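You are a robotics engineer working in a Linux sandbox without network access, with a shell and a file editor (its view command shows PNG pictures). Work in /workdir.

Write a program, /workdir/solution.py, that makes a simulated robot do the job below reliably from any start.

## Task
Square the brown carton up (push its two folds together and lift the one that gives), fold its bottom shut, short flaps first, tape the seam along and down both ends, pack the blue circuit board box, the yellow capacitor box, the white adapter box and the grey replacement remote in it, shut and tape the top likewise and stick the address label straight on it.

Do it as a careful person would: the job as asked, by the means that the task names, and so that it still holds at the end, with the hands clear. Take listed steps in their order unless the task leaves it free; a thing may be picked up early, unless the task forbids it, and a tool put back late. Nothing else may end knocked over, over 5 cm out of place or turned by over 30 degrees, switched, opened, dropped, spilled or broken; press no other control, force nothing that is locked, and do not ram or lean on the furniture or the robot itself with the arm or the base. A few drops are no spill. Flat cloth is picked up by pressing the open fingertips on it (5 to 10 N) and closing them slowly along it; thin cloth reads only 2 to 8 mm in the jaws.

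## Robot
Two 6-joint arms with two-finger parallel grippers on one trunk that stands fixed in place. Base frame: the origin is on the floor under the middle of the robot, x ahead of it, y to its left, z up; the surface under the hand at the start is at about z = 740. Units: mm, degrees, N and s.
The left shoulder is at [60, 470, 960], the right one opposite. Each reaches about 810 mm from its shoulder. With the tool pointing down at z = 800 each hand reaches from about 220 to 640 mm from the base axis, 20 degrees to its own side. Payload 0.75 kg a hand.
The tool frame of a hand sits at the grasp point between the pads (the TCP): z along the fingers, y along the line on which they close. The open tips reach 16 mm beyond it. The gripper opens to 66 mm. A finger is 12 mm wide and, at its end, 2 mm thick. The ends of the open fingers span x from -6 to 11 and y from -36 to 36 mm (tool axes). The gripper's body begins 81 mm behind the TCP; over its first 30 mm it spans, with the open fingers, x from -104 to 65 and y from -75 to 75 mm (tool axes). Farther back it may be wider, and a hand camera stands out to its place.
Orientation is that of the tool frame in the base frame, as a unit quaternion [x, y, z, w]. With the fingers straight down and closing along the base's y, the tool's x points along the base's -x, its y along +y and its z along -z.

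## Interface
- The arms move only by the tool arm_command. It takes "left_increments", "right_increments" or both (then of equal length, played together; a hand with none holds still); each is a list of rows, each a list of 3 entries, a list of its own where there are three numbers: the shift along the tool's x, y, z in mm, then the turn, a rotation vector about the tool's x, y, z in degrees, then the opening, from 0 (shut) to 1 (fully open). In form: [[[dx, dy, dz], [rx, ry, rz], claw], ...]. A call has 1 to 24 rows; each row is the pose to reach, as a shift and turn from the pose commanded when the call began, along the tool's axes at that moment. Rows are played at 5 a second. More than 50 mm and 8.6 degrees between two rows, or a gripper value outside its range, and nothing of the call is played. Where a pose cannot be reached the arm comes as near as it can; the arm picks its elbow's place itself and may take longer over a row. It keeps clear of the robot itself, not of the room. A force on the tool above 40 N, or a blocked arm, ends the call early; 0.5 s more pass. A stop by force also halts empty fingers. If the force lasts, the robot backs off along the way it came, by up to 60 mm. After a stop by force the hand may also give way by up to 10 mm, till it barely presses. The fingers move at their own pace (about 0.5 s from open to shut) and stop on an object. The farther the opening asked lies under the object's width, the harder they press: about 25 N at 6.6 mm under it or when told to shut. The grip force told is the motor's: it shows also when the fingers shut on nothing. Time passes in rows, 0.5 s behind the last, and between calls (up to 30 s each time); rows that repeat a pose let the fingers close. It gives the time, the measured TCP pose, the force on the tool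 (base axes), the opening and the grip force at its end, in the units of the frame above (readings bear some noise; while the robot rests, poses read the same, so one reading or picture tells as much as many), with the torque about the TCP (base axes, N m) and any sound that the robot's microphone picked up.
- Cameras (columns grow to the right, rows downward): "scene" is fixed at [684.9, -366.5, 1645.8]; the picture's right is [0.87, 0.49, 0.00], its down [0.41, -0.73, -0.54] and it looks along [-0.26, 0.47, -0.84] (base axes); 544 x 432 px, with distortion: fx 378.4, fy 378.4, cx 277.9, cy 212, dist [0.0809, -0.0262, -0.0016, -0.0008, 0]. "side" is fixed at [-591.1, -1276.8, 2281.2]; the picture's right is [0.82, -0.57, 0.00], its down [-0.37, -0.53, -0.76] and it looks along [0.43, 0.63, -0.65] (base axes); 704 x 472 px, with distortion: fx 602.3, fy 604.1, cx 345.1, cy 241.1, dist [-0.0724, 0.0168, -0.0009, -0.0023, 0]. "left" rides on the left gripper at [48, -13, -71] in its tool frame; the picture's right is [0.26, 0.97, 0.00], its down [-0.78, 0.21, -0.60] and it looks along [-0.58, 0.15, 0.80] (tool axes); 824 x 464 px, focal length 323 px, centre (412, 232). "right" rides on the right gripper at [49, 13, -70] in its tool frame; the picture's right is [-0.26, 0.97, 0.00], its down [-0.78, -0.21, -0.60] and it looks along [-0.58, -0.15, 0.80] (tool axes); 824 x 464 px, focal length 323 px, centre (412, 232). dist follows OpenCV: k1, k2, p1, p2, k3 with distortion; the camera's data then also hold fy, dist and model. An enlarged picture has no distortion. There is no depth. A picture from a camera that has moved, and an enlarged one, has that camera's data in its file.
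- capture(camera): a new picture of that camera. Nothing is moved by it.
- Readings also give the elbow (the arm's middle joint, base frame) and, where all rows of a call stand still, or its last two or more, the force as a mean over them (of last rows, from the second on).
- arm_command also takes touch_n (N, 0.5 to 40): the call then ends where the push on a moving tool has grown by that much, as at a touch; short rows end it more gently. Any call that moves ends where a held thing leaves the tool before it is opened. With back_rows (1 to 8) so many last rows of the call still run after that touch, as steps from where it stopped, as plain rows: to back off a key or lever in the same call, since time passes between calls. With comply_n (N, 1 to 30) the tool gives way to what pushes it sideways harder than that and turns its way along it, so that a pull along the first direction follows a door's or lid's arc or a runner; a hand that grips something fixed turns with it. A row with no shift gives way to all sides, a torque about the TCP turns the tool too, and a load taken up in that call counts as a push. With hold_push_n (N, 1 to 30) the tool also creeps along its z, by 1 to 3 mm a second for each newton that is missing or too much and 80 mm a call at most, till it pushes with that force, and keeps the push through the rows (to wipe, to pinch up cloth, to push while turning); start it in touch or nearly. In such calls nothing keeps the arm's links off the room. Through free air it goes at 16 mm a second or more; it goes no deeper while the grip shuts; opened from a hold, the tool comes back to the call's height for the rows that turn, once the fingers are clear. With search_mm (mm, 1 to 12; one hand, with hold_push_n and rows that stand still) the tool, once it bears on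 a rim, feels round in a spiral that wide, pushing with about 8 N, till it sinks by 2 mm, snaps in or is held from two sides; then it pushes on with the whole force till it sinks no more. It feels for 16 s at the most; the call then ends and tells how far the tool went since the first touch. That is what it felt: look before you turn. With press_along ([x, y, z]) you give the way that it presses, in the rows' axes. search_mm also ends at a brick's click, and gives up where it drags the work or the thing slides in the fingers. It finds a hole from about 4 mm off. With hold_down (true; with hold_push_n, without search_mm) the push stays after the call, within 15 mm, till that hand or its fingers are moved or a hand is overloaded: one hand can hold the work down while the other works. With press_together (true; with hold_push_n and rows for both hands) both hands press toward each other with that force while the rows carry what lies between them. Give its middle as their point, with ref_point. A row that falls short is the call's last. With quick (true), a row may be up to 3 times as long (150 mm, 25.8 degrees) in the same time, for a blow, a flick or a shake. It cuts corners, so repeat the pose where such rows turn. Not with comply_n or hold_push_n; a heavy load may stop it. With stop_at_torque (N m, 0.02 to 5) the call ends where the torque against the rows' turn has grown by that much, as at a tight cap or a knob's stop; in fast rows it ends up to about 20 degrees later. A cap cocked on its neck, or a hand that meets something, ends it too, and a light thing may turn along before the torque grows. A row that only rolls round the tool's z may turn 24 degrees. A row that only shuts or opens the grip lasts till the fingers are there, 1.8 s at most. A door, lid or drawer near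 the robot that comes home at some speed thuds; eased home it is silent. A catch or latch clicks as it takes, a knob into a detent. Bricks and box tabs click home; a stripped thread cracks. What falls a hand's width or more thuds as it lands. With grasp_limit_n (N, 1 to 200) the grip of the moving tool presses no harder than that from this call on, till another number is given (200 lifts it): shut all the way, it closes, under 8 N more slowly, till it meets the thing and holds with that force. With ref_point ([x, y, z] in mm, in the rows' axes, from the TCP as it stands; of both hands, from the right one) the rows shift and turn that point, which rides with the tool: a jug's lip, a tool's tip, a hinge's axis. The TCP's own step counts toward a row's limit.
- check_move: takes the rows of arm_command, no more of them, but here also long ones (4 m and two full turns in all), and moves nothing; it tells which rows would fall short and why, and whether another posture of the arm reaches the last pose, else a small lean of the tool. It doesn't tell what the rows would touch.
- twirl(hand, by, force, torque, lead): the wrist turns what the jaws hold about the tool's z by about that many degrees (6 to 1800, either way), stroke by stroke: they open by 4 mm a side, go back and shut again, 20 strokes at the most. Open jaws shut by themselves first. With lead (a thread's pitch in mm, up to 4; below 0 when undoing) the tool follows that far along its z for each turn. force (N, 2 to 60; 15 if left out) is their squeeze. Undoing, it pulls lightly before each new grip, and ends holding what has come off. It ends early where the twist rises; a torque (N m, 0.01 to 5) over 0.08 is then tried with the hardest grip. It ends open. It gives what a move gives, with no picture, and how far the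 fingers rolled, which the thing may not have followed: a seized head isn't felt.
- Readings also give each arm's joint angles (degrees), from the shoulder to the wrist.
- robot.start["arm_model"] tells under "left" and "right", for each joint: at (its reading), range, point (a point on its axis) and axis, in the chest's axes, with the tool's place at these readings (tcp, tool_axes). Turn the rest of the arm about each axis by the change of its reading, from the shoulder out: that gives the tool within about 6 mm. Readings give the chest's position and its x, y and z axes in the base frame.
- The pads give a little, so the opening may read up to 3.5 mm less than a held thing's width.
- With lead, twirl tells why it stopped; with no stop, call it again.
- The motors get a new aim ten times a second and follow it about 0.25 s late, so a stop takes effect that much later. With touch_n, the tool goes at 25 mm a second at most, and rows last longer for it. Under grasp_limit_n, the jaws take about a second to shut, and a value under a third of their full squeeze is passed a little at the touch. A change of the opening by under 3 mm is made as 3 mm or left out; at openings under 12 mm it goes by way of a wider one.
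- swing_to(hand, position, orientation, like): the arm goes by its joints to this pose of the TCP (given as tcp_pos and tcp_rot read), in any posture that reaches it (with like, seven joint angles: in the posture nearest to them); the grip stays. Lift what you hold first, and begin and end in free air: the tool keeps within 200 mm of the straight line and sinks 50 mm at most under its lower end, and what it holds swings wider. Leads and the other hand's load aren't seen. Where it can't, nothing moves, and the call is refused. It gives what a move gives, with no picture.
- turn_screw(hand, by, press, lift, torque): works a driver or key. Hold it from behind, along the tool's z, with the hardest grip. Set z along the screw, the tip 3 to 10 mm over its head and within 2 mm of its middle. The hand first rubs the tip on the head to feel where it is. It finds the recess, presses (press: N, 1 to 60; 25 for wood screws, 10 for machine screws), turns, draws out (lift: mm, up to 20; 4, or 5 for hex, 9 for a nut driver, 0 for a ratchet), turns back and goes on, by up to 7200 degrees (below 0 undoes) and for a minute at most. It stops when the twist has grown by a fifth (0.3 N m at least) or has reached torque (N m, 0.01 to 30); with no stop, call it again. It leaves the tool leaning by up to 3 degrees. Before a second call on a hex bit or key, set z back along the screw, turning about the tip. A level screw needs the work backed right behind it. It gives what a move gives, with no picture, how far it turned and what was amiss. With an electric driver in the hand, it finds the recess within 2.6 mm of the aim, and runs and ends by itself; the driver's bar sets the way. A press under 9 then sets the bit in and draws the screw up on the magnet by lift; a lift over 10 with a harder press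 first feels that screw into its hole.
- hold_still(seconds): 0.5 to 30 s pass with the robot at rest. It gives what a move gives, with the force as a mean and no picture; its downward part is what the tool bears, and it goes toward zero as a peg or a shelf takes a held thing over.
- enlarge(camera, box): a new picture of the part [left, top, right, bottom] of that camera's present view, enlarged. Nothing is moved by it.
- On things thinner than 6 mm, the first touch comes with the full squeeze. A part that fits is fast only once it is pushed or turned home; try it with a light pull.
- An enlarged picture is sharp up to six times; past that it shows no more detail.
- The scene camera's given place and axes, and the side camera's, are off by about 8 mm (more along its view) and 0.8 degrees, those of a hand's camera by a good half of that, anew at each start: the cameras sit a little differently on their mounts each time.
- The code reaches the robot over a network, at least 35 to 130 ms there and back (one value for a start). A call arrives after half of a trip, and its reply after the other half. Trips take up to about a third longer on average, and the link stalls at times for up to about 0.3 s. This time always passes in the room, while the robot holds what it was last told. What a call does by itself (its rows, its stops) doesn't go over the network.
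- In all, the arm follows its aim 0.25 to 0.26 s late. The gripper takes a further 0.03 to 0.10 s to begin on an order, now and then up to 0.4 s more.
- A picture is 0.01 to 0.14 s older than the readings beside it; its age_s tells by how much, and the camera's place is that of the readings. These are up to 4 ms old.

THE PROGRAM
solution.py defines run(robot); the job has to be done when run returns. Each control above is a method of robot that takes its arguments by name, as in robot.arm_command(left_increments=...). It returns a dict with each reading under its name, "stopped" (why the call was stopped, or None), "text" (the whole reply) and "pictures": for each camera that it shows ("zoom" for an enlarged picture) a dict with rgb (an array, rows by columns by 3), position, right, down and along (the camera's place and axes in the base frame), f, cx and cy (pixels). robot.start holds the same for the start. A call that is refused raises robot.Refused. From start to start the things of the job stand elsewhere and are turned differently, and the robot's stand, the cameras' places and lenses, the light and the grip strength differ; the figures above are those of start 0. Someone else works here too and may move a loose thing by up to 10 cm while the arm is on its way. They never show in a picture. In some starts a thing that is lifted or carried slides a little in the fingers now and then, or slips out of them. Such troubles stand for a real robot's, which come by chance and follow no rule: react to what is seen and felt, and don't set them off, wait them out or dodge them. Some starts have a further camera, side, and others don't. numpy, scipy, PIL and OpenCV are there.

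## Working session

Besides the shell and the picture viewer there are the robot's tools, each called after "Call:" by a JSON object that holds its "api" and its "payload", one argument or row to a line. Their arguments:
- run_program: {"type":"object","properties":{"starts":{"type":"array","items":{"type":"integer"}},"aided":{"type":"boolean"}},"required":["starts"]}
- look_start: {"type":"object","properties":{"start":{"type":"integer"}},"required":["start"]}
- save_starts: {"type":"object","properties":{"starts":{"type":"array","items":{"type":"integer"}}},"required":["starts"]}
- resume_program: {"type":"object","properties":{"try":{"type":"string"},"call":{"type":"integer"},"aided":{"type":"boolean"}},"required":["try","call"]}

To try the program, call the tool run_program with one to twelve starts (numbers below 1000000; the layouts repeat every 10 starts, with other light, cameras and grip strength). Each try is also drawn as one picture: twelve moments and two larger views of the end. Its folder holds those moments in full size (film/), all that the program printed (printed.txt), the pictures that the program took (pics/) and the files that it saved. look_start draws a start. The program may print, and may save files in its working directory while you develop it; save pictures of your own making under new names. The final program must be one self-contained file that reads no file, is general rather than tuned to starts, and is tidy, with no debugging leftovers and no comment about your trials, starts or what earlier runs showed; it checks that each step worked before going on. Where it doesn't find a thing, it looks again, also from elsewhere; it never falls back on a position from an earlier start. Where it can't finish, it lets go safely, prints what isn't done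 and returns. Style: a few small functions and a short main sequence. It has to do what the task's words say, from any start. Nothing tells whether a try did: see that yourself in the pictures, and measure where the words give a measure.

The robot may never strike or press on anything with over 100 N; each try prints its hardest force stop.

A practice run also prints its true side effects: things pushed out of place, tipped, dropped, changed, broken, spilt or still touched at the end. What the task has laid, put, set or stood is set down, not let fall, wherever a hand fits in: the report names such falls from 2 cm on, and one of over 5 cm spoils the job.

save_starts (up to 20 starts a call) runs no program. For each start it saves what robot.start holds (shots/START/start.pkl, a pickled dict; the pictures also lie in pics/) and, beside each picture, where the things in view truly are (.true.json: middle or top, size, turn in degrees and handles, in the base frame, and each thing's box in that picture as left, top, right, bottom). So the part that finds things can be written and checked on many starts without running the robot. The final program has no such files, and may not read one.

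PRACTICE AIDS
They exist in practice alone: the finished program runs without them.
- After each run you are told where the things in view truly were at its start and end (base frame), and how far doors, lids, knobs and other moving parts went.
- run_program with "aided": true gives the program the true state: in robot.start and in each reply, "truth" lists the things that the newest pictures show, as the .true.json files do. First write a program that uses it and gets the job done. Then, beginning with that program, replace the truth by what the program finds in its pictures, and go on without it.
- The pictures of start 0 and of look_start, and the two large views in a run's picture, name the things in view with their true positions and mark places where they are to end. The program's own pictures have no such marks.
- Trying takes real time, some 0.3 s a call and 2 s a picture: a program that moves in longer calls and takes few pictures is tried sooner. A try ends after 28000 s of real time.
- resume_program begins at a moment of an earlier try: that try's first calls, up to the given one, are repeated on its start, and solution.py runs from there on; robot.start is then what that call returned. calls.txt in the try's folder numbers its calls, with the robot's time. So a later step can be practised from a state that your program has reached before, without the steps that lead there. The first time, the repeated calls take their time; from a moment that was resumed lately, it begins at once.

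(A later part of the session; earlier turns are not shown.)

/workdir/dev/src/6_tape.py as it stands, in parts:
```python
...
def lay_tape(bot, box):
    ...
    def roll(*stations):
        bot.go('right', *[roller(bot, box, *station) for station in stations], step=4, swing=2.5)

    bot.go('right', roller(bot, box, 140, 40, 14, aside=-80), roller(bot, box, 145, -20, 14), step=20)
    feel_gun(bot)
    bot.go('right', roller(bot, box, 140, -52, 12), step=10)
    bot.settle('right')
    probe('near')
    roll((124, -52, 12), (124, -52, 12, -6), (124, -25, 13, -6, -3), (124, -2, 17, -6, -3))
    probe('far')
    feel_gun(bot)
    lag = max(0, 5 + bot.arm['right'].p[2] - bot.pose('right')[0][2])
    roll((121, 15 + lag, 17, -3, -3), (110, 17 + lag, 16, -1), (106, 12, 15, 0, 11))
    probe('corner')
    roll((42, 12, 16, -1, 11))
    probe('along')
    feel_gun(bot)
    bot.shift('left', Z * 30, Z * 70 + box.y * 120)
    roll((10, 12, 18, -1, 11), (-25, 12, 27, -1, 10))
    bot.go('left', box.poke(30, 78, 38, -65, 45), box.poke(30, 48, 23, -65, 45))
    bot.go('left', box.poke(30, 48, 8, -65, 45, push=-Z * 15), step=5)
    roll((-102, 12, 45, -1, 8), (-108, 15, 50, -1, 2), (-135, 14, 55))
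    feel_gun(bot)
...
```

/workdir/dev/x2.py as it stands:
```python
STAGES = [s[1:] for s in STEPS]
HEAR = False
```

```bash
cd /workdir/dev && cat src/7_pack.py
```

```text
# ---------------------------------------------------------------- packing

BENCH = {'left': [(450, 470), (560, 470), (340, 470), (450, 300), (450, 130)],
         'right': [(470, -290), (560, -290), (360, -290), (450, -150)]}
WALL = 615
FINGERS = lattice((-12, 0, 14), (-58, 58), [-40])    # their outer faces, where they pass the feeder's top
BODY = vec((-104, 0, -97), (65, 0, -76), (0, -75, -90), (0, 75, -90))


def see_thing(bot, thing, p, radius):
    """Look for a thing about a place. The label's feeder is not to be taken for a box, and a plain top matches too easily."""
    view, feeder, plain = bot.look(thing.side, p, 80 + radius), None, len(thing.marks) == 1
    if thing in (BLUE_BOX, YELLOW_BOX, WHITE_BOX) or plain:
        feeder = bot.feeder[0] + np.vstack([lattice((-62, 0), (-43, 43), [0]), lattice((-33, 85), (-58, 58), [0])]) @ bot.feeder[1].T
    p, angle, likeness = find(view, thing, p, radius, feeder) if view else (p, 0, 0)
    return p, angle, likeness - 0.22 * plain


def sightings(bot, *things):
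    """Look over the bench from one place after another, and yield what seems to lie where, the likeliest first."""
    side = things[0].side
    for spot in BENCH[side] * 2:
        bot.travel(side, watching(vec(spot[0] - 130, spot[1] * 0.9, 1030), vec(*spot, things[0].top)))
        found = [(thing, *see_thing(bot, thing, vec(*spot, thing.top), 200)) for thing in things]
        for thing, p, angle, likeness in sorted(found, key=lambda sighting: -sighting[3]):
            if likeness > 0.4 and p[1] < WALL and not Box(bot.place, bot.rim).covers(p):
                yield thing, p, angle
    raise Missing(f'the {things[0].name} is nowhere to be had')


def tumbled(thing):
    """A thing as it may lie after a fall: on its back or on its side, with no print on top."""
    length, width, colour = thing.marks[0][2:]
    on_back = thing._replace(marks=thing.marks[:1], fine=False)
    return on_back, on_back._replace(top=TABLE + width, marks=[(0, 0, length, thing.top - TABLE, colour)])


def see_feeder(bot):
    for _, p, _ in sightings(bot, LABEL):
        bot.travel('left', watching(p + (-130, -20, 170), p), 960)
        p, angle, likeness = see_thing(bot, LABEL, p, 60)
        if likeness > 0.72:
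            bot.feeder = vec(*p[:2], (2 * p[2] + LABEL.top) / 3), frame(Z, heading(angle) * np.sign(cos(angle)))
            return bot.feeder


def bite(thing):
    return min(15, thing.top - TABLE - 6)


def clearance(bot, way):
    """How far the open fingers stay from the label and its feeder, and the hand's body from the wall at the bench's end."""
    fingers, body = (way.p + part @ way.R.T for part in (FINGERS, BODY))
    spots = (fingers - bot.feeder[0]) @ bot.feeder[1][:, :2]
    gaps = [(abs(spots - middle) - half).max(1).min() for middle, half in (((0, 0), (57, 38)), ((26, 0), (59, 60)))]
    return min(*gaps, WALL - body[:, 1].max())


def grasping(bot, thing, p, angle):
    """The jaws across a thing, leaning no more than it takes to keep clear; the hand's bulk is away from the wall."""
    along = heading(angle) * -np.sign(cos(angle + 60 * (thing.side == 'left')))
    ways = [tips(vec(p[0], p[1], thing.top - bite(thing)), frame(-Z, along) @ turn(X * lean), 1) for lean in (0, -6, 6, -12, 12, -18, 18)]
    return max(ways, key=lambda way: min(clearance(bot, way), 6))


def holds(bot, thing):
    return abs(bot.width(thing.side) - thing.marks[0][3] + 1) < 5


def reach_for(bot, thing, p, angle):
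    """Come down on a thing in stages, looking anew at each, and from higher up again if it is not where it was.

    Returns the way at which the jaws are round it, or None if it is lost.
    """
    for stage, height in enumerate((150, 70, 35, 70, 70)):
        way = grasping(bot, thing, p, angle)
        if clearance(bot, way) < -28 or Box(bot.place, bot.rim).covers(p):
            break
        bot.travel(thing.side, Way(backed(way, height).p + way.R[:, 0] * (height - 35) / 3, way.R, 1), 850)
        bot.settle(thing.side)
        spot, turned, likeness = see_thing(bot, thing, vec(*p[:2], thing.top), 110)
        if likeness > 0.5:
            moved, p, angle = norm((spot - p)[:2]) > 8, spot, turned
            if stage > 1 and not moved:
                way = grasping(bot, thing, p, angle)
                bot.go(thing.side, backed(way, height), way, step=10)
                return way
        elif height > 35:
            break
    return None


def pick(bot, wanted):
    """Find a thing and lift it; returns it as it lay."""
    side = wanted.side
    for thing, p, angle in sightings(bot, wanted, *tumbled(wanted)):
        way = reach_for(bot, thing, p, angle)
        if not way:
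            continue
        bot.grasp(side)
        probe('grasp', thing.name[:4])
        if holds(bot, thing):
            bot.arm[side].source = way
            bot.lifted.add(thing.name)
            bot.go(side, backed(way, 80)._replace(claw=None), step=12)
            return thing
        bot.grasp(side, 1)
        bot.go(side, backed(way, 80), step=12)


def lower(bot, side, way, above):
    """Lower what is held until it stands or is at the way; tells how far above the way it has stopped."""
    for height in (*range(above, 0, -10), -2):
        bot.go(side, lifted(way, height)._replace(claw=0), step=5)
        if bot.pose(side)[0][2] > way.p[2] + height + 12:
            break
    probe('down', 'box', 'remote')
    return bot.pose(side)[0][2] - way.p[2]


def let_go(bot, side):
    arm = bot.arm[side]
    bot.grasp(side, min(1, (bot.width(side) + 8) / JAWS))
    arm.source = None
    bot.shift(side, -arm.R[:, 2] * 20, -arm.R[:, 2] * 20 + Z * 50, step=12)


def lies_in(bot, box, thing):
    """Look into the carton for a thing, either way up, on the bottom or on what is packed already."""
    bot.travel(thing.side, watching(box.at(-50, 0, 170), box.at(0, 0, -60)))
    return any(see_thing(bot, kind, vec(*box.place[:2], kind.top + floor), 80)[2] > 0.55
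               for kind in (thing, *tumbled(thing)) for floor in (8, 38))


def pack(bot, thing, x, floor, lean):
    """Set a thing down in the carton, crosswise from the left hand or lengthwise from the right.

    The hand leans by the given turn, so that its outer finger clears the wall.
    """
    box = put_box(bot, PACK_PLACE, SPLAYED)
    try:
        thing = pick(bot, thing)
    except Missing:
        if thing.name in bot.lifted and lies_in(bot, box, thing):
            return
        raise
    side, tilt = thing.side, norm(lean)
    R = box.axes @ turn(lean) @ frame(-Z, Y if side == 'left' else -X)
    hand, axes = bot.pose(side)
    p, _, likeness = see_thing(bot, thing, hand + axes[:, 2] * (TIP - bite(thing)), 25)
    slid = np.clip((p - hand) @ axes[:, 0], -20, 20) * (likeness > 0.55)
    height = floor + (thing.top - TABLE - bite(thing)) * cos(tilt) + thing.marks[0][3] / 2 * sin(tilt)
    way = tips(box.at(x, -10 * (side == 'right'), height + TABLE - UPRIGHT) - R[:, 0] * slid, R)
    bot.travel(side, lifted(way, 116 - floor), 960)
    bot.settle(side)
    if not holds(bot, thing):
        raise Trouble(f'the {thing.name} has left the hand')
    if lower(bot, side, way, 105 - floor) > 38:
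        raise Trouble(f'the {thing.name} has caught on its way into the carton')
    let_go(bot, side)
    rest(bot)


# ---------------------------------------------------------------- label

STUCK_LABEL = LABEL._replace(top=UPRIGHT + 6, marks=[(0, 0, 120, 82, (0, 0.3, 0.4))] + LABEL.marks)
LABEL_ASIDE = -32


def pinching(point, toward, pitch, claw=None):
    return tips(point, frame(toward * cos(pitch) - Z * sin(pitch), np.cross(Z, toward)), claw)


def take_label(bot):
    """Pinch the end that stands out from the feeder and draw the label off; tells how far the hand is turned against it.

    The forearm stays off the wall, and the hand never points straight away from its shoulder, where its wrist cannot follow.
    """
    p, axes = see_feeder(bot)
    end, along = p - axes[:, 0] * 40, azimuth(axes[:, 0])
    aim = min((a for a in range(-60, 61) if abs(a - azimuth(end - SHOULDER['left'])) > 12 and end[1] - (HAND + TIP) * sin(a) < WALL - 35),
              key=lambda a: abs(a - along))
    toward, clear = heading(aim), end - heading(aim) * 37 - heading(max(aim, 0)) * 80
    bot.travel('left', pinching(end - toward * 42 + Z * 5, toward, 12, 0.5), 880)
    bot.settle('left')
    bot.go('left', pinching(end, toward, 12), step=6)
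    bot.grasp('left')
    probe('pinch', 'label')
    bot.go('left', pinching(end - toward * 7 + Z * 6, toward, 12), pinching(end - toward * 37 + Z * 15, toward, 12), step=3)
    bot.go('left', pinching(clear + Z * 50, toward, 12), pinching(clear + Z * 150, toward, 15), step=10)
    probe('off', 'label')
    return aim - along


def stick_label(bot):
    """Lay the label lengthwise on one flap, hold it down with the right hand while the left lets go, and press it on."""
    for _ in tries('the label does not get onto the carton'):
        box = put_box(bot, LABEL_PLACE, SHUT)
        toward = heading(box.place[2] + take_label(bot))
        ways = [pinching(box.at(-38, LABEL_ASIDE, 6 + z), toward, pitch) for z, pitch in ((110, 20), (50, 17), (30, 20), (15, 25), (6, 30))]
        bot.travel('left', ways[0], 960)
        bot.settle('left')
        bot.go('left', *ways[1:], step=6)
        probe('laid', 'label')
        bot.travel('right', box.poke(15, LABEL_ASIDE, 45, 70, 55), 960)
        bot.settle('right')
        bot.go('right', box.poke(15, LABEL_ASIDE, 8, 70, 55, push=-Z * 9), step=5)
        bot.grasp('left', 0.2)
        bot.shift('left', Z * 3 - box.x * 35, step=4)
        probe('out', 'label')
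        bot.shift('left', Z * 80 - box.x * 40)
        bot.shift('right', Z * 40)
        rest(bot, 'right')
        bot.travel('left', box.poke(48, LABEL_ASIDE, 40, 0, 25, 0.7), 930)
        bot.settle('left')
        for x in range(48, -49, -24):
            above = box.poke(x, LABEL_ASIDE, 20, 0, 25, 0.7)
            bot.go('left', above, box.poke(x, LABEL_ASIDE, 8, 0, 25, 0.7, -Z * 10), Way(), Way(), above, step=8)
        bot.travel('left', watching(box.at(-110, 40, 190), box.at(0, LABEL_ASIDE, 0)))
        p, angle, likeness = see_thing(bot, STUCK_LABEL, box.at(0, LABEL_ASIDE, 6), 60)
        rest(bot)
        if likeness > 0.5:
            if abs(sin(angle - box.place[2])) > sin(8):
                raise Trouble('the label sits askew')
            return
```

```bash
cd /workdir/dev && cp -r src src_075b && python3 - <<'E'
f='src/6_tape.py'; s=open(f).read()
s=s.replace("(124, -2, 17, -6, -3))","(124, -2, 21, -6, -3))")
s=s.replace("roll((121, 15 + lag, 17, -3, -3), (110, 17 + lag, 16, -1), (106, 12, 15, 0, 11))","roll((121, 15 + lag, 22, -3, -3), (110, 17 + lag, 20, -1), (106, 12, 17, 0, 11))")
s=s.replace("roll((42, 12, 16, -1, 11))","roll((42, 12, 17, -1, 11))")
open(f,'w').write(s)
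E
./mk2.py x2.py && ./dry2.py 2 | cut -c1-220; ls ../runs | tail -12
```

```text
 dry done 520 calls 1275 s
073_start37
074_start35
075_start21
075_start26
075_start28
075_start31
075_start32
075_start33
075_start34
075_start35
075_start37
075_start39
```

Call:
{"api": "run_program", "payload": {
  "starts": [40,41,42,43,44,45,46,47,48,49,33,39],
  "aided": true
}}

```text
start 40: the program ran to its end; ended at 2159 s after 999 calls; force stops 2, the hardest at 52 N; side effects: none; picture: runs/076_start40/film.png
truly, at the start (base frame, mm): brown carton middle [383.0, 173.0, 742.0], turned -71.0 degrees; blue circuit board box middle [421.0, 536.0, 753.0], turned 1.0 degrees; brown carton inside top [341.0, 158.0, 818.0], turned -71.0 degrees; yellow capacitor box middle [404.0, 434.0, 755.0], turned -85.0 degrees; white adapter box middle [517.0, 406.0, 757.0], turned -98.0 degrees; grey replacement remote middle [389.0, -308.0, 749.0], turned -174.0 degrees; address label middle [603.0, 458.0, 815.0], turned -85.0 degrees; brown carton back bottom flap middle [348.0, 2.0, 751.0], turned to 0.0 degrees (shut 90.0, open 0.0); brown carton back wall middle [432.0, 31.0, 751.0], turned to 178.0 degrees (shut 90.0, open 0.0); brown carton front bottom flap middle [299.0, 144.0, 742.0], turned to 0.0 degrees (shut 90.0, open 0.0); brown carton left bottom flap middle [292.0, 178.0, 748.0], turned to 0.0 degrees (shut 90.0, open 0.0); brown carton left wall middle [372.0, 206.0, 748.0], turned to 2.0 degrees (shut 90.0, open 0.0); brown carton back top flap middle [516.0, 60.0, 751.0], turned to 0.0 degrees (shut 90.0, open 0.0); red tape gun middle [474.0, -123.0, 769.0], turned -7.0 degrees; brown carton front top flap middle [467.0, 202.0, 742.0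], turned to 0.0 degrees (shut 90.0, open 0.0); brown carton left top flap middle [452.0, 234.0, 748.0], turned to 0.0 degrees (shut 90.0, open 0.0)
truly, at the end (base frame, mm): brown carton middle [460.0, 45.0, 792.0], turned 180.0 degrees; blue circuit board box middle [454.0, 123.0, 756.0], turned -91.0 degrees; brown carton inside top [460.0, 122.0, 748.0], turned 180.0 degrees; yellow capacitor box middle [525.0, 122.0, 762.0], turned -90.0 degrees; white adapter box middle [388.0, 130.0, 764.0], turned -93.0 degrees; grey replacement remote middle [468.0, 110.0, 789.0], turned 179.0 degrees; address label middle [465.0, 85.0, 845.0], turned -90.0 degrees; brown carton back top flap middle [454.0, 160.0, 843.0], turned to 90.0 degrees (shut 90.0, open 0.0); brown carton right top flap middle [384.0, 124.0, 839.0], turned to 89.9 degrees (shut 90.0, open 0.0); green polish jar middle [322.0, -538.0, 769.0], turned -90.0 degrees; red screen brush middle [318.0, -478.0, 785.0], turned -90.0 degrees; brown carton back wall middle [455.0, 198.0, 792.0], turned to 92.5 degrees (shut 90.0, open 0.0); brown carton front top flap middle [460.0, 83.0, 843.0], turned to 90.2 degrees (shut 90.0, open 0.0); brown carton left top flap middle [531.0, 120.0, 839.0], turned to 89.9 degrees (shut 90.0, open 0.0); brown carton right wall middle [345.0, 122.0, 792.0], turned to 87.5 degrees (shut 90.0, open 0.0); brown carton back bottom flap middle [454.0, 160.0, 742.0], turned to 90.0 degrees (shut 90.0, open 0.0)
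truly, parts that move: brown carton back bottom flap turns from 90 (shut) to 0 (open) degrees: 0 at the start, -3 to 90.4 on the way, 90 at the end; brown carton back wall turns from 90 (shut) to 0 (open) degrees: 178 at the start, 45 to 178 on the way, 92.5 at the end; brown carton front bottom flap turns from 90 (shut) to 0 (open) degrees: 0 at the start, -1.5 to 90.4 on the way, 90 at the end; brown carton left bottom flap turns from 90 (shut) to 0 (open) degrees: 0 at the start, -1 to 152.2 on the way, 89.7 at the end; brown carton left wall turns from 90 (shut) to 0 (open) degrees: 2 at the start, 2 to 135 on the way, 87.5 at the end; brown carton back top flap turns from 90 (shut) to 0 (open) degrees: 0 at the start, -91.8 to 90.7 on the way, 90 at the end; brown carton front top flap turns from 90 (shut) to 0 (open) degrees: 0 at the start, -93.9 to 90.3 on the way, 90.2 at the end; brown carton left top flap turns from 90 (shut) to 0 (open) degrees: 0 at the start, -69.3 to 122.4 on the way, 89.9 at the end

start 41: the program ran to its end; ended at 602 s after 304 calls; force stops 0; side effects: so gun is still touched; picture: runs/076_start41/film.png
truly, at the start (base frame, mm): brown carton middle [434.0, 219.0, 742.0], turned -74.0 degrees; blue circuit board box middle [373.0, 432.0, 753.0], turned -88.0 degrees; brown carton inside top [391.0, 206.0, 818.0], turned -74.0 degrees; yellow capacitor box middle [481.0, 403.0, 755.0], turned 22.0 degrees; white adapter box middle [512.0, 499.0, 757.0], turned 15.0 degrees; grey replacement remote middle [482.0, -283.0, 749.0], turned -173.0 degrees; address label middle [688.0, 494.0, 815.0], turned -123.0 degrees; brown carton back bottom flap middle [391.0, 50.0, 751.0], turned to 0.0 degrees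 (shut 90.0, open 0.0); brown carton right bottom flap middle [405.0, 18.0, 744.0], turned to -0.0 degrees (shut 90.0, open 0.0); brown carton front bottom flap middle [349.0, 194.0, 742.0], turned to 0.0 degrees (shut 90.0, open 0.0); brown carton left bottom flap middle [343.0, 229.0, 748.0], turned to 0.0 degrees (shut 90.0, open 0.0); brown carton back wall middle [477.0, 75.0, 751.0], turned to 178.0 degrees (shut 90.0, open 0.0); brown carton right wall middle [487.0, 41.0, 744.0], turned to 2.0 degrees (shut 90.0, open 0.0); brown carton left wall middle [424.0, 253.0, 748.0], turned to 2.0 degrees (shut 90.0, open 0.0); brown carton back top flap middle [562.0, 101.0, 751.0], turned to 0.0 degrees (shut 90.0, open 0.0); brown carton right top flap middle [568.0, 66.0, 744.0], turned to -0.0 degrees (shut 90.0, open 0.0)
truly, at the end (base frame, mm): brown carton middle [350.0, -146.0, 866.0], turned -26.0 degrees; blue circuit board box middle [373.0, 432.0, 753.0], turned -88.0 degrees; brown carton inside top [383.0, -77.0, 911.0], turned -26.0 degrees; yellow capacitor box middle [481.0, 403.0, 755.0], turned 22.0 degrees; white adapter box middle [512.0, 499.0, 757.0], turned 15.0 degrees; grey replacement remote middle [482.0, -283.0, 749.0], turned -173.0 degrees; address label middle [688.0, 494.0, 815.0], turned -123.0 degrees; green polish jar middle [372.0, -538.0, 769.0], turned -90.0 degrees; red screen brush middle [368.0, -478.0, 785.0], turned -90.0 degrees; brown carton back bottom flap middle [417.0, -8.0, 955.0], turned to 0.7 degrees (shut 90.0, open 0.0); brown carton left bottom flap middle [282.0, -28.0, 951.0], turned to -1.3 degrees (shut 90.0, open 0.0); brown carton back wall middle [417.0, -7.0, 866.0], turned to 90.1 degrees (shut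 90.0, open 0.0); brown carton left wall middle [283.0, -28.0, 866.0], turned to 89.9 degrees (shut 90.0, open 0.0); screen care caddy middle [552.0, -465.0, 755.0], turned -90.0 degrees; brown carton back top flap middle [416.0, -8.0, 778.0], turned to 1.3 degrees (shut 90.0, open 0.0)
truly, parts that move: brown carton back bottom flap turns from 90 (shut) to 0 (open) degrees: 0 at the start, -3.1 to 2.6 on the way, 0.7 at the end; brown carton right bottom flap turns from 90 (shut) to 0 (open) degrees: -0 at the start, -0 to -0 on the way, 0 at the end; brown carton front bottom flap turns from 90 (shut) to 0 (open) degrees: 0 at the start, 0 to 0.4 on the way, 0.4 at the end; brown carton left bottom flap turns from 90 (shut) to 0 (open) degrees: 0 at the start, -1.3 to 0 on the way, -1.3 at the end; brown carton back wall turns from 90 (shut) to 0 (open) degrees: 178 at the start, 45 to 178 on the way, 90.1 at the end; brown carton right wall turns from 90 (shut) to 0 (open) degrees: 2 at the start, 2 to 135 on the way, 89.9 at the end; brown carton left wall turns from 90 (shut) to 0 (open) degrees: 2 at the start, 2 to 135 on the way, 89.9 at the end; brown carton back top flap turns from 90 (shut) to 0 (open) degrees: 0 at the start, 0 to 1.3 on the way, 1.3 at the end
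TROUBLE at stage 5 601.6 given up []

start 42: the program ran to its end; ended at 2023 s after 949 calls; force stops 0; side effects: none; picture: runs/076_start42/film.png
truly, at the start (base frame, mm): brown carton middle [502.0, 225.0, 742.0], turned -111.0 degrees; blue circuit board box middle [407.0, 483.0, 753.0], turned -96.0 degrees; brown carton inside top [460.0, 241.0, 818.0], turned -111.0 degrees; yellow capacitor box middle [520.0, 541.0, 755.0], turned 51.0 degrees; white adapter box middle [526.0, 425.0, 757.0], turned -94.0 degrees; grey replacement remote middle [469.0, -316.0, 749.0], turned 173.0 degrees; address label middle [679.0, 530.0, 815.0], turned -93.0 degrees; brown carton back bottom flap middle [366.0, 116.0, 751.0], turned to 0.0 degrees (shut 90.0, open 0.0); brown carton right wall middle [436.0, 52.0, 744.0], turned to 2.0 degrees (shut 90.0, open 0.0); brown carton back wall middle [449.0, 85.0, 751.0], turned to 178.0 degrees (shut 90.0, open 0.0); brown carton left bottom flap middle [435.0, 288.0, 748.0], turned to 0.0 degrees (shut 90.0, open 0.0); brown carton right top flap middle [516.0, 22.0, 744.0], turned to -0.0 degrees (shut 90.0, open 0.0); brown carton front bottom flap middle [419.0, 257.0, 742.0], turned to 0.0 degrees (shut 90.0, open 0.0); brown carton back top flap middle [532.0, 53.0, 751.0], turned to 0.0 degrees (shut 90.0, open 0.0); brown carton left wall middle [514.0, 258.0, 748.0], turned to 2.0 degrees (shut 90.0, open 0.0); red tape gun middle [502.0, -151.0, 769.0], turned 0.0 degrees
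truly, at the end (base frame, mm): brown carton middle [447.0, 47.0, 792.0], turned -180.0 degrees; blue circuit board box middle [441.0, 132.0, 756.0], turned -90.0 degrees; brown carton inside top [446.0, 124.0, 748.0], turned -180.0 degrees; yellow capacitor box middle [509.0, 128.0, 762.0], turned 92.0 degrees; white adapter box middle [373.0, 128.0, 764.0], turned -90.0 degrees; grey replacement remote middle [448.0, 114.0, 789.0], turned 179.0 degrees; address label middle [447.0, 94.0, 845.0], turned -90.0 degrees; brown carton back top flap middle [440.0, 163.0, 843.0], turned to 90.1 degrees (shut 90.0, open 0.0); brown carton right top flap middle [370.0, 126.0, 839.0], turned to 89.9 degrees (shut 90.0, open 0.0); green polish jar middle [372.0, -538.0, 769.0], turned -90.0 degrees; brown carton back wall middle [440.0, 201.0, 792.0], turned to 92.4 degrees (shut 90.0, open 0.0); red screen brush middle [368.0, -478.0, 785.0], turned -90.0 degrees; brown carton front top flap middle [447.0, 86.0, 843.0], turned to 90.2 degrees (shut 90.0, open 0.0); brown carton left top flap middle [517.0, 123.0, 839.0], turned to 89.9 degrees (shut 90.0, open 0.0); brown carton right wall middle [332.0, 124.0, 792.0], turned to 87.6 degrees (shut 90.0, open 0.0); brown carton back bottom flap middle [440.0, 163.0, 742.0], turned to 90.0 degrees (shut 90.0, open 0.0)
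truly, parts that move: brown carton back bottom flap turns from 90 (shut) to 0 (open) degrees: 0 at the start, -2.5 to 90.4 on the way, 90 at the end; brown carton right wall turns from 90 (shut) to 0 (open) degrees: 2 at the start, 2 to 135 on the way, 87.6 at the end; brown carton back wall turns from 90 (shut) to 0 (open) degrees: 178 at the start, 45 to 178 on the way, 92.4 at the end; brown carton left bottom flap turns from 90 (shut) to 0 (open) degrees: 0 at the start, -0.4 to 147.5 on the way, 89.7 at the end; brown carton right top flap turns from 90 (shut) to 0 (open) degrees: -0 at the start, -68.1 to 119.8 on the way, 89.9 at the end; brown carton front bottom flap turns from 90 (shut) to 0 (open) degrees: 0 at the start, -1.5 to 90.4 on the way, 90 at the end; brown carton back top flap turns from 90 (shut) to 0 (open) degrees: 0 at the start, -95 to 90.3 on the way, 90.1 at the end; brown carton left wall turns from 90 (shut) to 0 (open) degrees: 2 at the start, 2 to 135 on the way, 87.6 at the end

start 43: the program ran to its end; ended at 2645 s after 1254 calls; force stops 0; side effects: none; picture: runs/076_start43/film.png
truly, at the start (base frame, mm): brown carton middle [421.0, 206.0, 742.0], turned -83.0 degrees; blue circuit board box middle [354.0, 543.0, 753.0], turned 30.0 degrees; brown carton inside top [376.0, 201.0, 818.0], turned -83.0 degrees; yellow capacitor box middle [340.0, 414.0, 755.0], turned -103.0 degrees; white adapter box middle [496.0, 416.0, 757.0], turned -49.0 degrees; grey replacement remote middle [451.0, -303.0, 749.0], turned -15.0 degrees; address label middle [614.0, 496.0, 815.0], turned -73.0 degrees; brown carton back bottom flap middle [350.0, 47.0, 751.0], turned to 0.0 degrees (shut 90.0, open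 0.0); brown carton right bottom flap middle [358.0, 13.0, 744.0], turned to -0.0 degrees (shut 90.0, open 0.0); brown carton back wall middle [438.0, 57.0, 751.0], turned to 178.0 degrees (shut 90.0, open 0.0); brown carton right wall middle [442.0, 22.0, 744.0], turned to 2.0 degrees (shut 90.0, open 0.0); brown carton front bottom flap middle [333.0, 196.0, 742.0], turned to 0.0 degrees (shut 90.0, open 0.0); brown carton left bottom flap middle [332.0, 231.0, 748.0], turned to 0.0 degrees (shut 90.0, open 0.0); brown carton left wall middle [417.0, 241.0, 748.0], turned to 2.0 degrees (shut 90.0, open 0.0); brown carton back top flap middle [526.0, 68.0, 751.0], turned to 0.0 degrees (shut 90.0, open 0.0); brown carton right top flap middle [527.0, 32.0, 744.0], turned to -0.0 degrees (shut 90.0, open 0.0)
truly, at the end (base frame, mm): brown carton middle [449.0, 44.0, 792.0], turned -180.0 degrees; blue circuit board box middle [447.0, 123.0, 756.0], turned 89.0 degrees; brown carton inside top [449.0, 120.0, 748.0], turned -180.0 degrees; yellow capacitor box middle [516.0, 122.0, 762.0], turned -92.0 degrees; white adapter box middle [375.0, 123.0, 764.0], turned -91.0 degrees; grey replacement remote middle [440.0, 113.0, 789.0], turned 0.0 degrees; address label middle [451.0, 89.0, 845.0], turned -89.0 degrees; brown carton back top flap middle [443.0, 159.0, 843.0], turned to 90.1 degrees (shut 90.0, open 0.0); green polish jar middle [322.0, -538.0, 769.0], turned -90.0 degrees; red screen brush middle [318.0, -478.0, 785.0], turned -90.0 degrees; brown carton right top flap middle [372.0, 122.0, 839.0], turned to 89.9 degrees (shut 90.0, open 0.0); brown carton back wall middle [443.0, 197.0, 792.0], turned to 92.4 degrees (shut 90.0, open 0.0); brown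 carton left top flap middle [520.0, 119.0, 839.0], turned to 89.9 degrees (shut 90.0, open 0.0); brown carton front top flap middle [449.0, 82.0, 843.0], turned to 90.2 degrees (shut 90.0, open 0.0); brown carton right wall middle [334.0, 120.0, 792.0], turned to 87.6 degrees (shut 90.0, open 0.0); brown carton back bottom flap middle [443.0, 159.0, 742.0], turned to 90.0 degrees (shut 90.0, open 0.0)
truly, parts that move: brown carton back bottom flap turns from 90 (shut) to 0 (open) degrees: 0 at the start, -2.6 to 90.4 on the way, 90 at the end; brown carton right bottom flap turns from 90 (shut) to 0 (open) degrees: -0 at the start, -0 to 153.4 on the way, 89.7 at the end; brown carton back wall turns from 90 (shut) to 0 (open) degrees: 178 at the start, 45 to 178 on the way, 92.4 at the end; brown carton right wall turns from 90 (shut) to 0 (open) degrees: 2 at the start, 2 to 135 on the way, 87.6 at the end; brown carton front bottom flap turns from 90 (shut) to 0 (open) degrees: 0 at the start, -1.5 to 90.4 on the way, 90 at the end; brown carton left bottom flap turns from 90 (shut) to 0 (open) degrees: 0 at the start, -0.1 to 143.6 on the way, 89.7 at the end; brown carton left wall turns from 90 (shut) to 0 (open) degrees: 2 at the start, 2 to 135 on the way, 87.6 at the end; brown carton back top flap turns from 90 (shut) to 0 (open) degrees: 0 at the start, -94.1 to 90.3 on the way, 90.1 at the end

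start 44: the program ran to its end; ended at 1430 s after 680 calls; force stops 4, the hardest at 54 N; side effects: so gun is still touched; picture: runs/076_start44/film.png
truly, at the start (base frame, mm): brown carton middle [345.0, 217.0, 742.0], turned -85.0 degrees; blue circuit board box middle [347.0, 505.0, 753.0], turned 112.0 degrees; brown carton inside top [301.0, 213.0, 818.0], turned -85.0 degrees; yellow capacitor box middle [499.0, 377.0, 755.0], turned 68.0 degrees; white adapter box middle [491.0, 510.0, 757.0], turned -87.0 degrees; grey replacement remote middle [446.0, -278.0, 749.0], turned -151.0 degrees; address label middle [638.0, 473.0, 815.0], turned -58.0 degrees; brown carton right bottom flap middle [277.0, 25.0, 744.0], turned to -0.0 degrees (shut 90.0, open 0.0); brown carton back bottom flap middle [270.0, 60.0, 751.0], turned to 0.0 degrees (shut 90.0, open 0.0); brown carton back wall middle [359.0, 68.0, 751.0], turned to 178.0 degrees (shut 90.0, open 0.0); red tape gun middle [414.0, -108.0, 769.0], turned -6.0 degrees; brown carton back top flap middle [447.0, 76.0, 751.0], turned to 0.0 degrees (shut 90.0, open 0.0); brown carton left wall middle [342.0, 252.0, 748.0], turned to 2.0 degrees (shut 90.0, open 0.0); brown carton left top flap middle [427.0, 260.0, 748.0], turned to 0.0 degrees (shut 90.0, open 0.0); brown carton front bottom flap middle [257.0, 209.0, 742.0], turned to 0.0 degrees (shut 90.0, open 0.0); brown carton left bottom flap middle [258.0, 245.0, 748.0], turned to 0.0 degrees (shut 90.0, open 0.0)
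truly, at the end (base frame, mm): brown carton middle [358.0, -38.0, 792.0], turned 161.0 degrees; blue circuit board box middle [380.0, 37.0, 757.0], turned 72.0 degrees; brown carton inside top [383.0, 34.0, 748.0], turned 161.0 degrees; yellow capacitor box middle [451.0, 17.0, 762.0], turned 69.0 degrees; white adapter box middle [414.0, 566.0, 757.0], turned -90.0 degrees; grey replacement remote middle [446.0, -278.0, 749.0], turned -151.0 degrees; address label middle [638.0, 473.0, 815.0], turned -58.0 degrees; brown carton back top flap middle [413.0, 135.0, 869.0], turned to -47.0 degrees (shut 90.0, open 0.0); green polish jar middle [272.0, -538.0, 769.0], turned -90.0 degrees; red screen brush middle [268.0, -478.0, 785.0], turned -90.0 degrees; brown carton right top flap middle [255.0, 77.0, 871.0], turned to -34.0 degrees (shut 90.0, open 0.0); brown carton back wall middle [404.0, 108.0, 792.0], turned to 91.7 degrees (shut 90.0, open 0.0); screen care caddy middle [452.0, -465.0, 755.0], turned -90.0 degrees; brown carton right wall middle [275.0, 71.0, 792.0], turned to 88.3 degrees (shut 90.0, open 0.0); brown carton left top flap middle [507.0, -7.0, 871.0], turned to -32.8 degrees (shut 90.0, open 0.0); brown carton back bottom flap middle [391.0, 72.0, 742.0], turned to 90.2 degrees (shut 90.0, open 0.0)
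truly, parts that move: brown carton right bottom flap turns from 90 (shut) to 0 (open) degrees: -0 at the start, -0 to 152.9 on the way, 90 at the end; brown carton back bottom flap turns from 90 (shut) to 0 (open) degrees: 0 at the start, -2.5 to 90.4 on the way, 90.2 at the end; brown carton back wall turns from 90 (shut) to 0 (open) degrees: 178 at the start, 45 to 178 on the way, 91.7 at the end; brown carton back top flap turns from 90 (shut) to 0 (open) degrees: 0 at the start, -94.8 to 3.6 on the way, -47 at the end; brown carton left wall turns from 90 (shut) to 0 (open) degrees: 2 at the start, 2 to 135 on the way, 88.3 at the end; brown carton left top flap turns from 90 (shut) to 0 (open) degrees: 0 at the start, -68.6 to 0 on the way, -32.8 at the end; brown carton front bottom flap turns from 90 (shut) to 0 (open) degrees: 0 at the start, -1.5 to 90.5 on the way, 90.3 at the end; brown carton left bottom flap turns from 90 (shut) to 0 (open) degrees: 0 at the start, -0.7 to 145.1 on the way, 90 at the end
TROUBLE at stage 12 1429.9 given up []

start 45: the program ran to its end; ended at 2093 s after 952 calls; force stops 0; side effects: none; picture: runs/076_start45/film.png
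truly, at the start (base frame, mm): brown carton middle [492.0, 212.0, 742.0], turned -87.0 degrees; blue circuit board box middle [491.0, 544.0, 753.0], turned 179.0 degrees; brown carton inside top [448.0, 209.0, 818.0], turned -87.0 degrees; yellow capacitor box middle [354.0, 436.0, 755.0], turned 43.0 degrees; white adapter box middle [509.0, 400.0, 757.0], turned -35.0 degrees; grey replacement remote middle [486.0, -249.0, 749.0], turned -179.0 degrees; address label middle [654.0, 465.0, 815.0], turned -111.0 degrees; brown carton back bottom flap middle [411.0, 57.0, 751.0], turned to 0.0 degrees (shut 90.0, open 0.0); brown carton back wall middle [500.0, 62.0, 751.0], turned to 178.0 degrees (shut 90.0, open 0.0); brown carton left bottom flap middle [405.0, 242.0, 748.0], turned to 0.0 degrees (shut 90.0, open 0.0); red tape gun middle [462.0, -118.0, 769.0], turned 9.0 degrees; brown carton front bottom flap middle [403.0, 207.0, 742.0], turned to 0.0 degrees (shut 90.0, open 0.0); brown carton left wall middle [490.0, 247.0, 748.0], turned to 2.0 degrees (shut 90.0, open 0.0); brown carton right top flap middle [586.0, 31.0, 744.0], turned to -0.0 degrees (shut 90.0, open 0.0); brown carton back top flap middle [588.0, 66.0, 751.0], turned to 0.0 degrees (shut 90.0, open 0.0); brown carton left top flap middle [575.0, 251.0, 748.0], turned to 0.0 degrees (shut 90.0, open 0.0)
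truly, at the end (base frame, mm): brown carton middle [454.0, 44.0, 792.0], turned 180.0 degrees; blue circuit board box middle [451.0, 124.0, 756.0], turned 90.0 degrees; brown carton inside top [454.0, 121.0, 748.0], turned 180.0 degrees; yellow capacitor box middle [521.0, 124.0, 762.0], turned 90.0 degrees; white adapter box middle [379.0, 125.0, 764.0], turned -90.0 degrees; grey replacement remote middle [460.0, 116.0, 789.0], turned 179.0 degrees; address label middle [452.0, 89.0, 845.0], turned -91.0 degrees; brown carton back top flap middle [449.0, 159.0, 843.0], turned to 90.0 degrees (shut 90.0, open 0.0); green polish jar middle [322.0, -538.0, 769.0], turned -90.0 degrees; red screen brush middle [318.0, -478.0, 785.0], turned -90.0 degrees; brown carton right top flap middle [378.0, 122.0, 839.0], turned to 89.9 degrees (shut 90.0, open 0.0); brown carton back wall middle [449.0, 198.0, 792.0], turned to 92.2 degrees (shut 90.0, open 0.0); brown carton front top flap middle [454.0, 82.0, 843.0], turned to 90.2 degrees (shut 90.0, open 0.0); brown carton left top flap middle [525.0, 119.0, 839.0], turned to 89.9 degrees (shut 90.0, open 0.0); brown carton right wall middle [340.0, 121.0, 792.0], turned to 87.8 degrees (shut 90.0, open 0.0); brown carton back bottom flap middle [449.0, 159.0, 742.0], turned to 90.0 degrees (shut 90.0, open 0.0)
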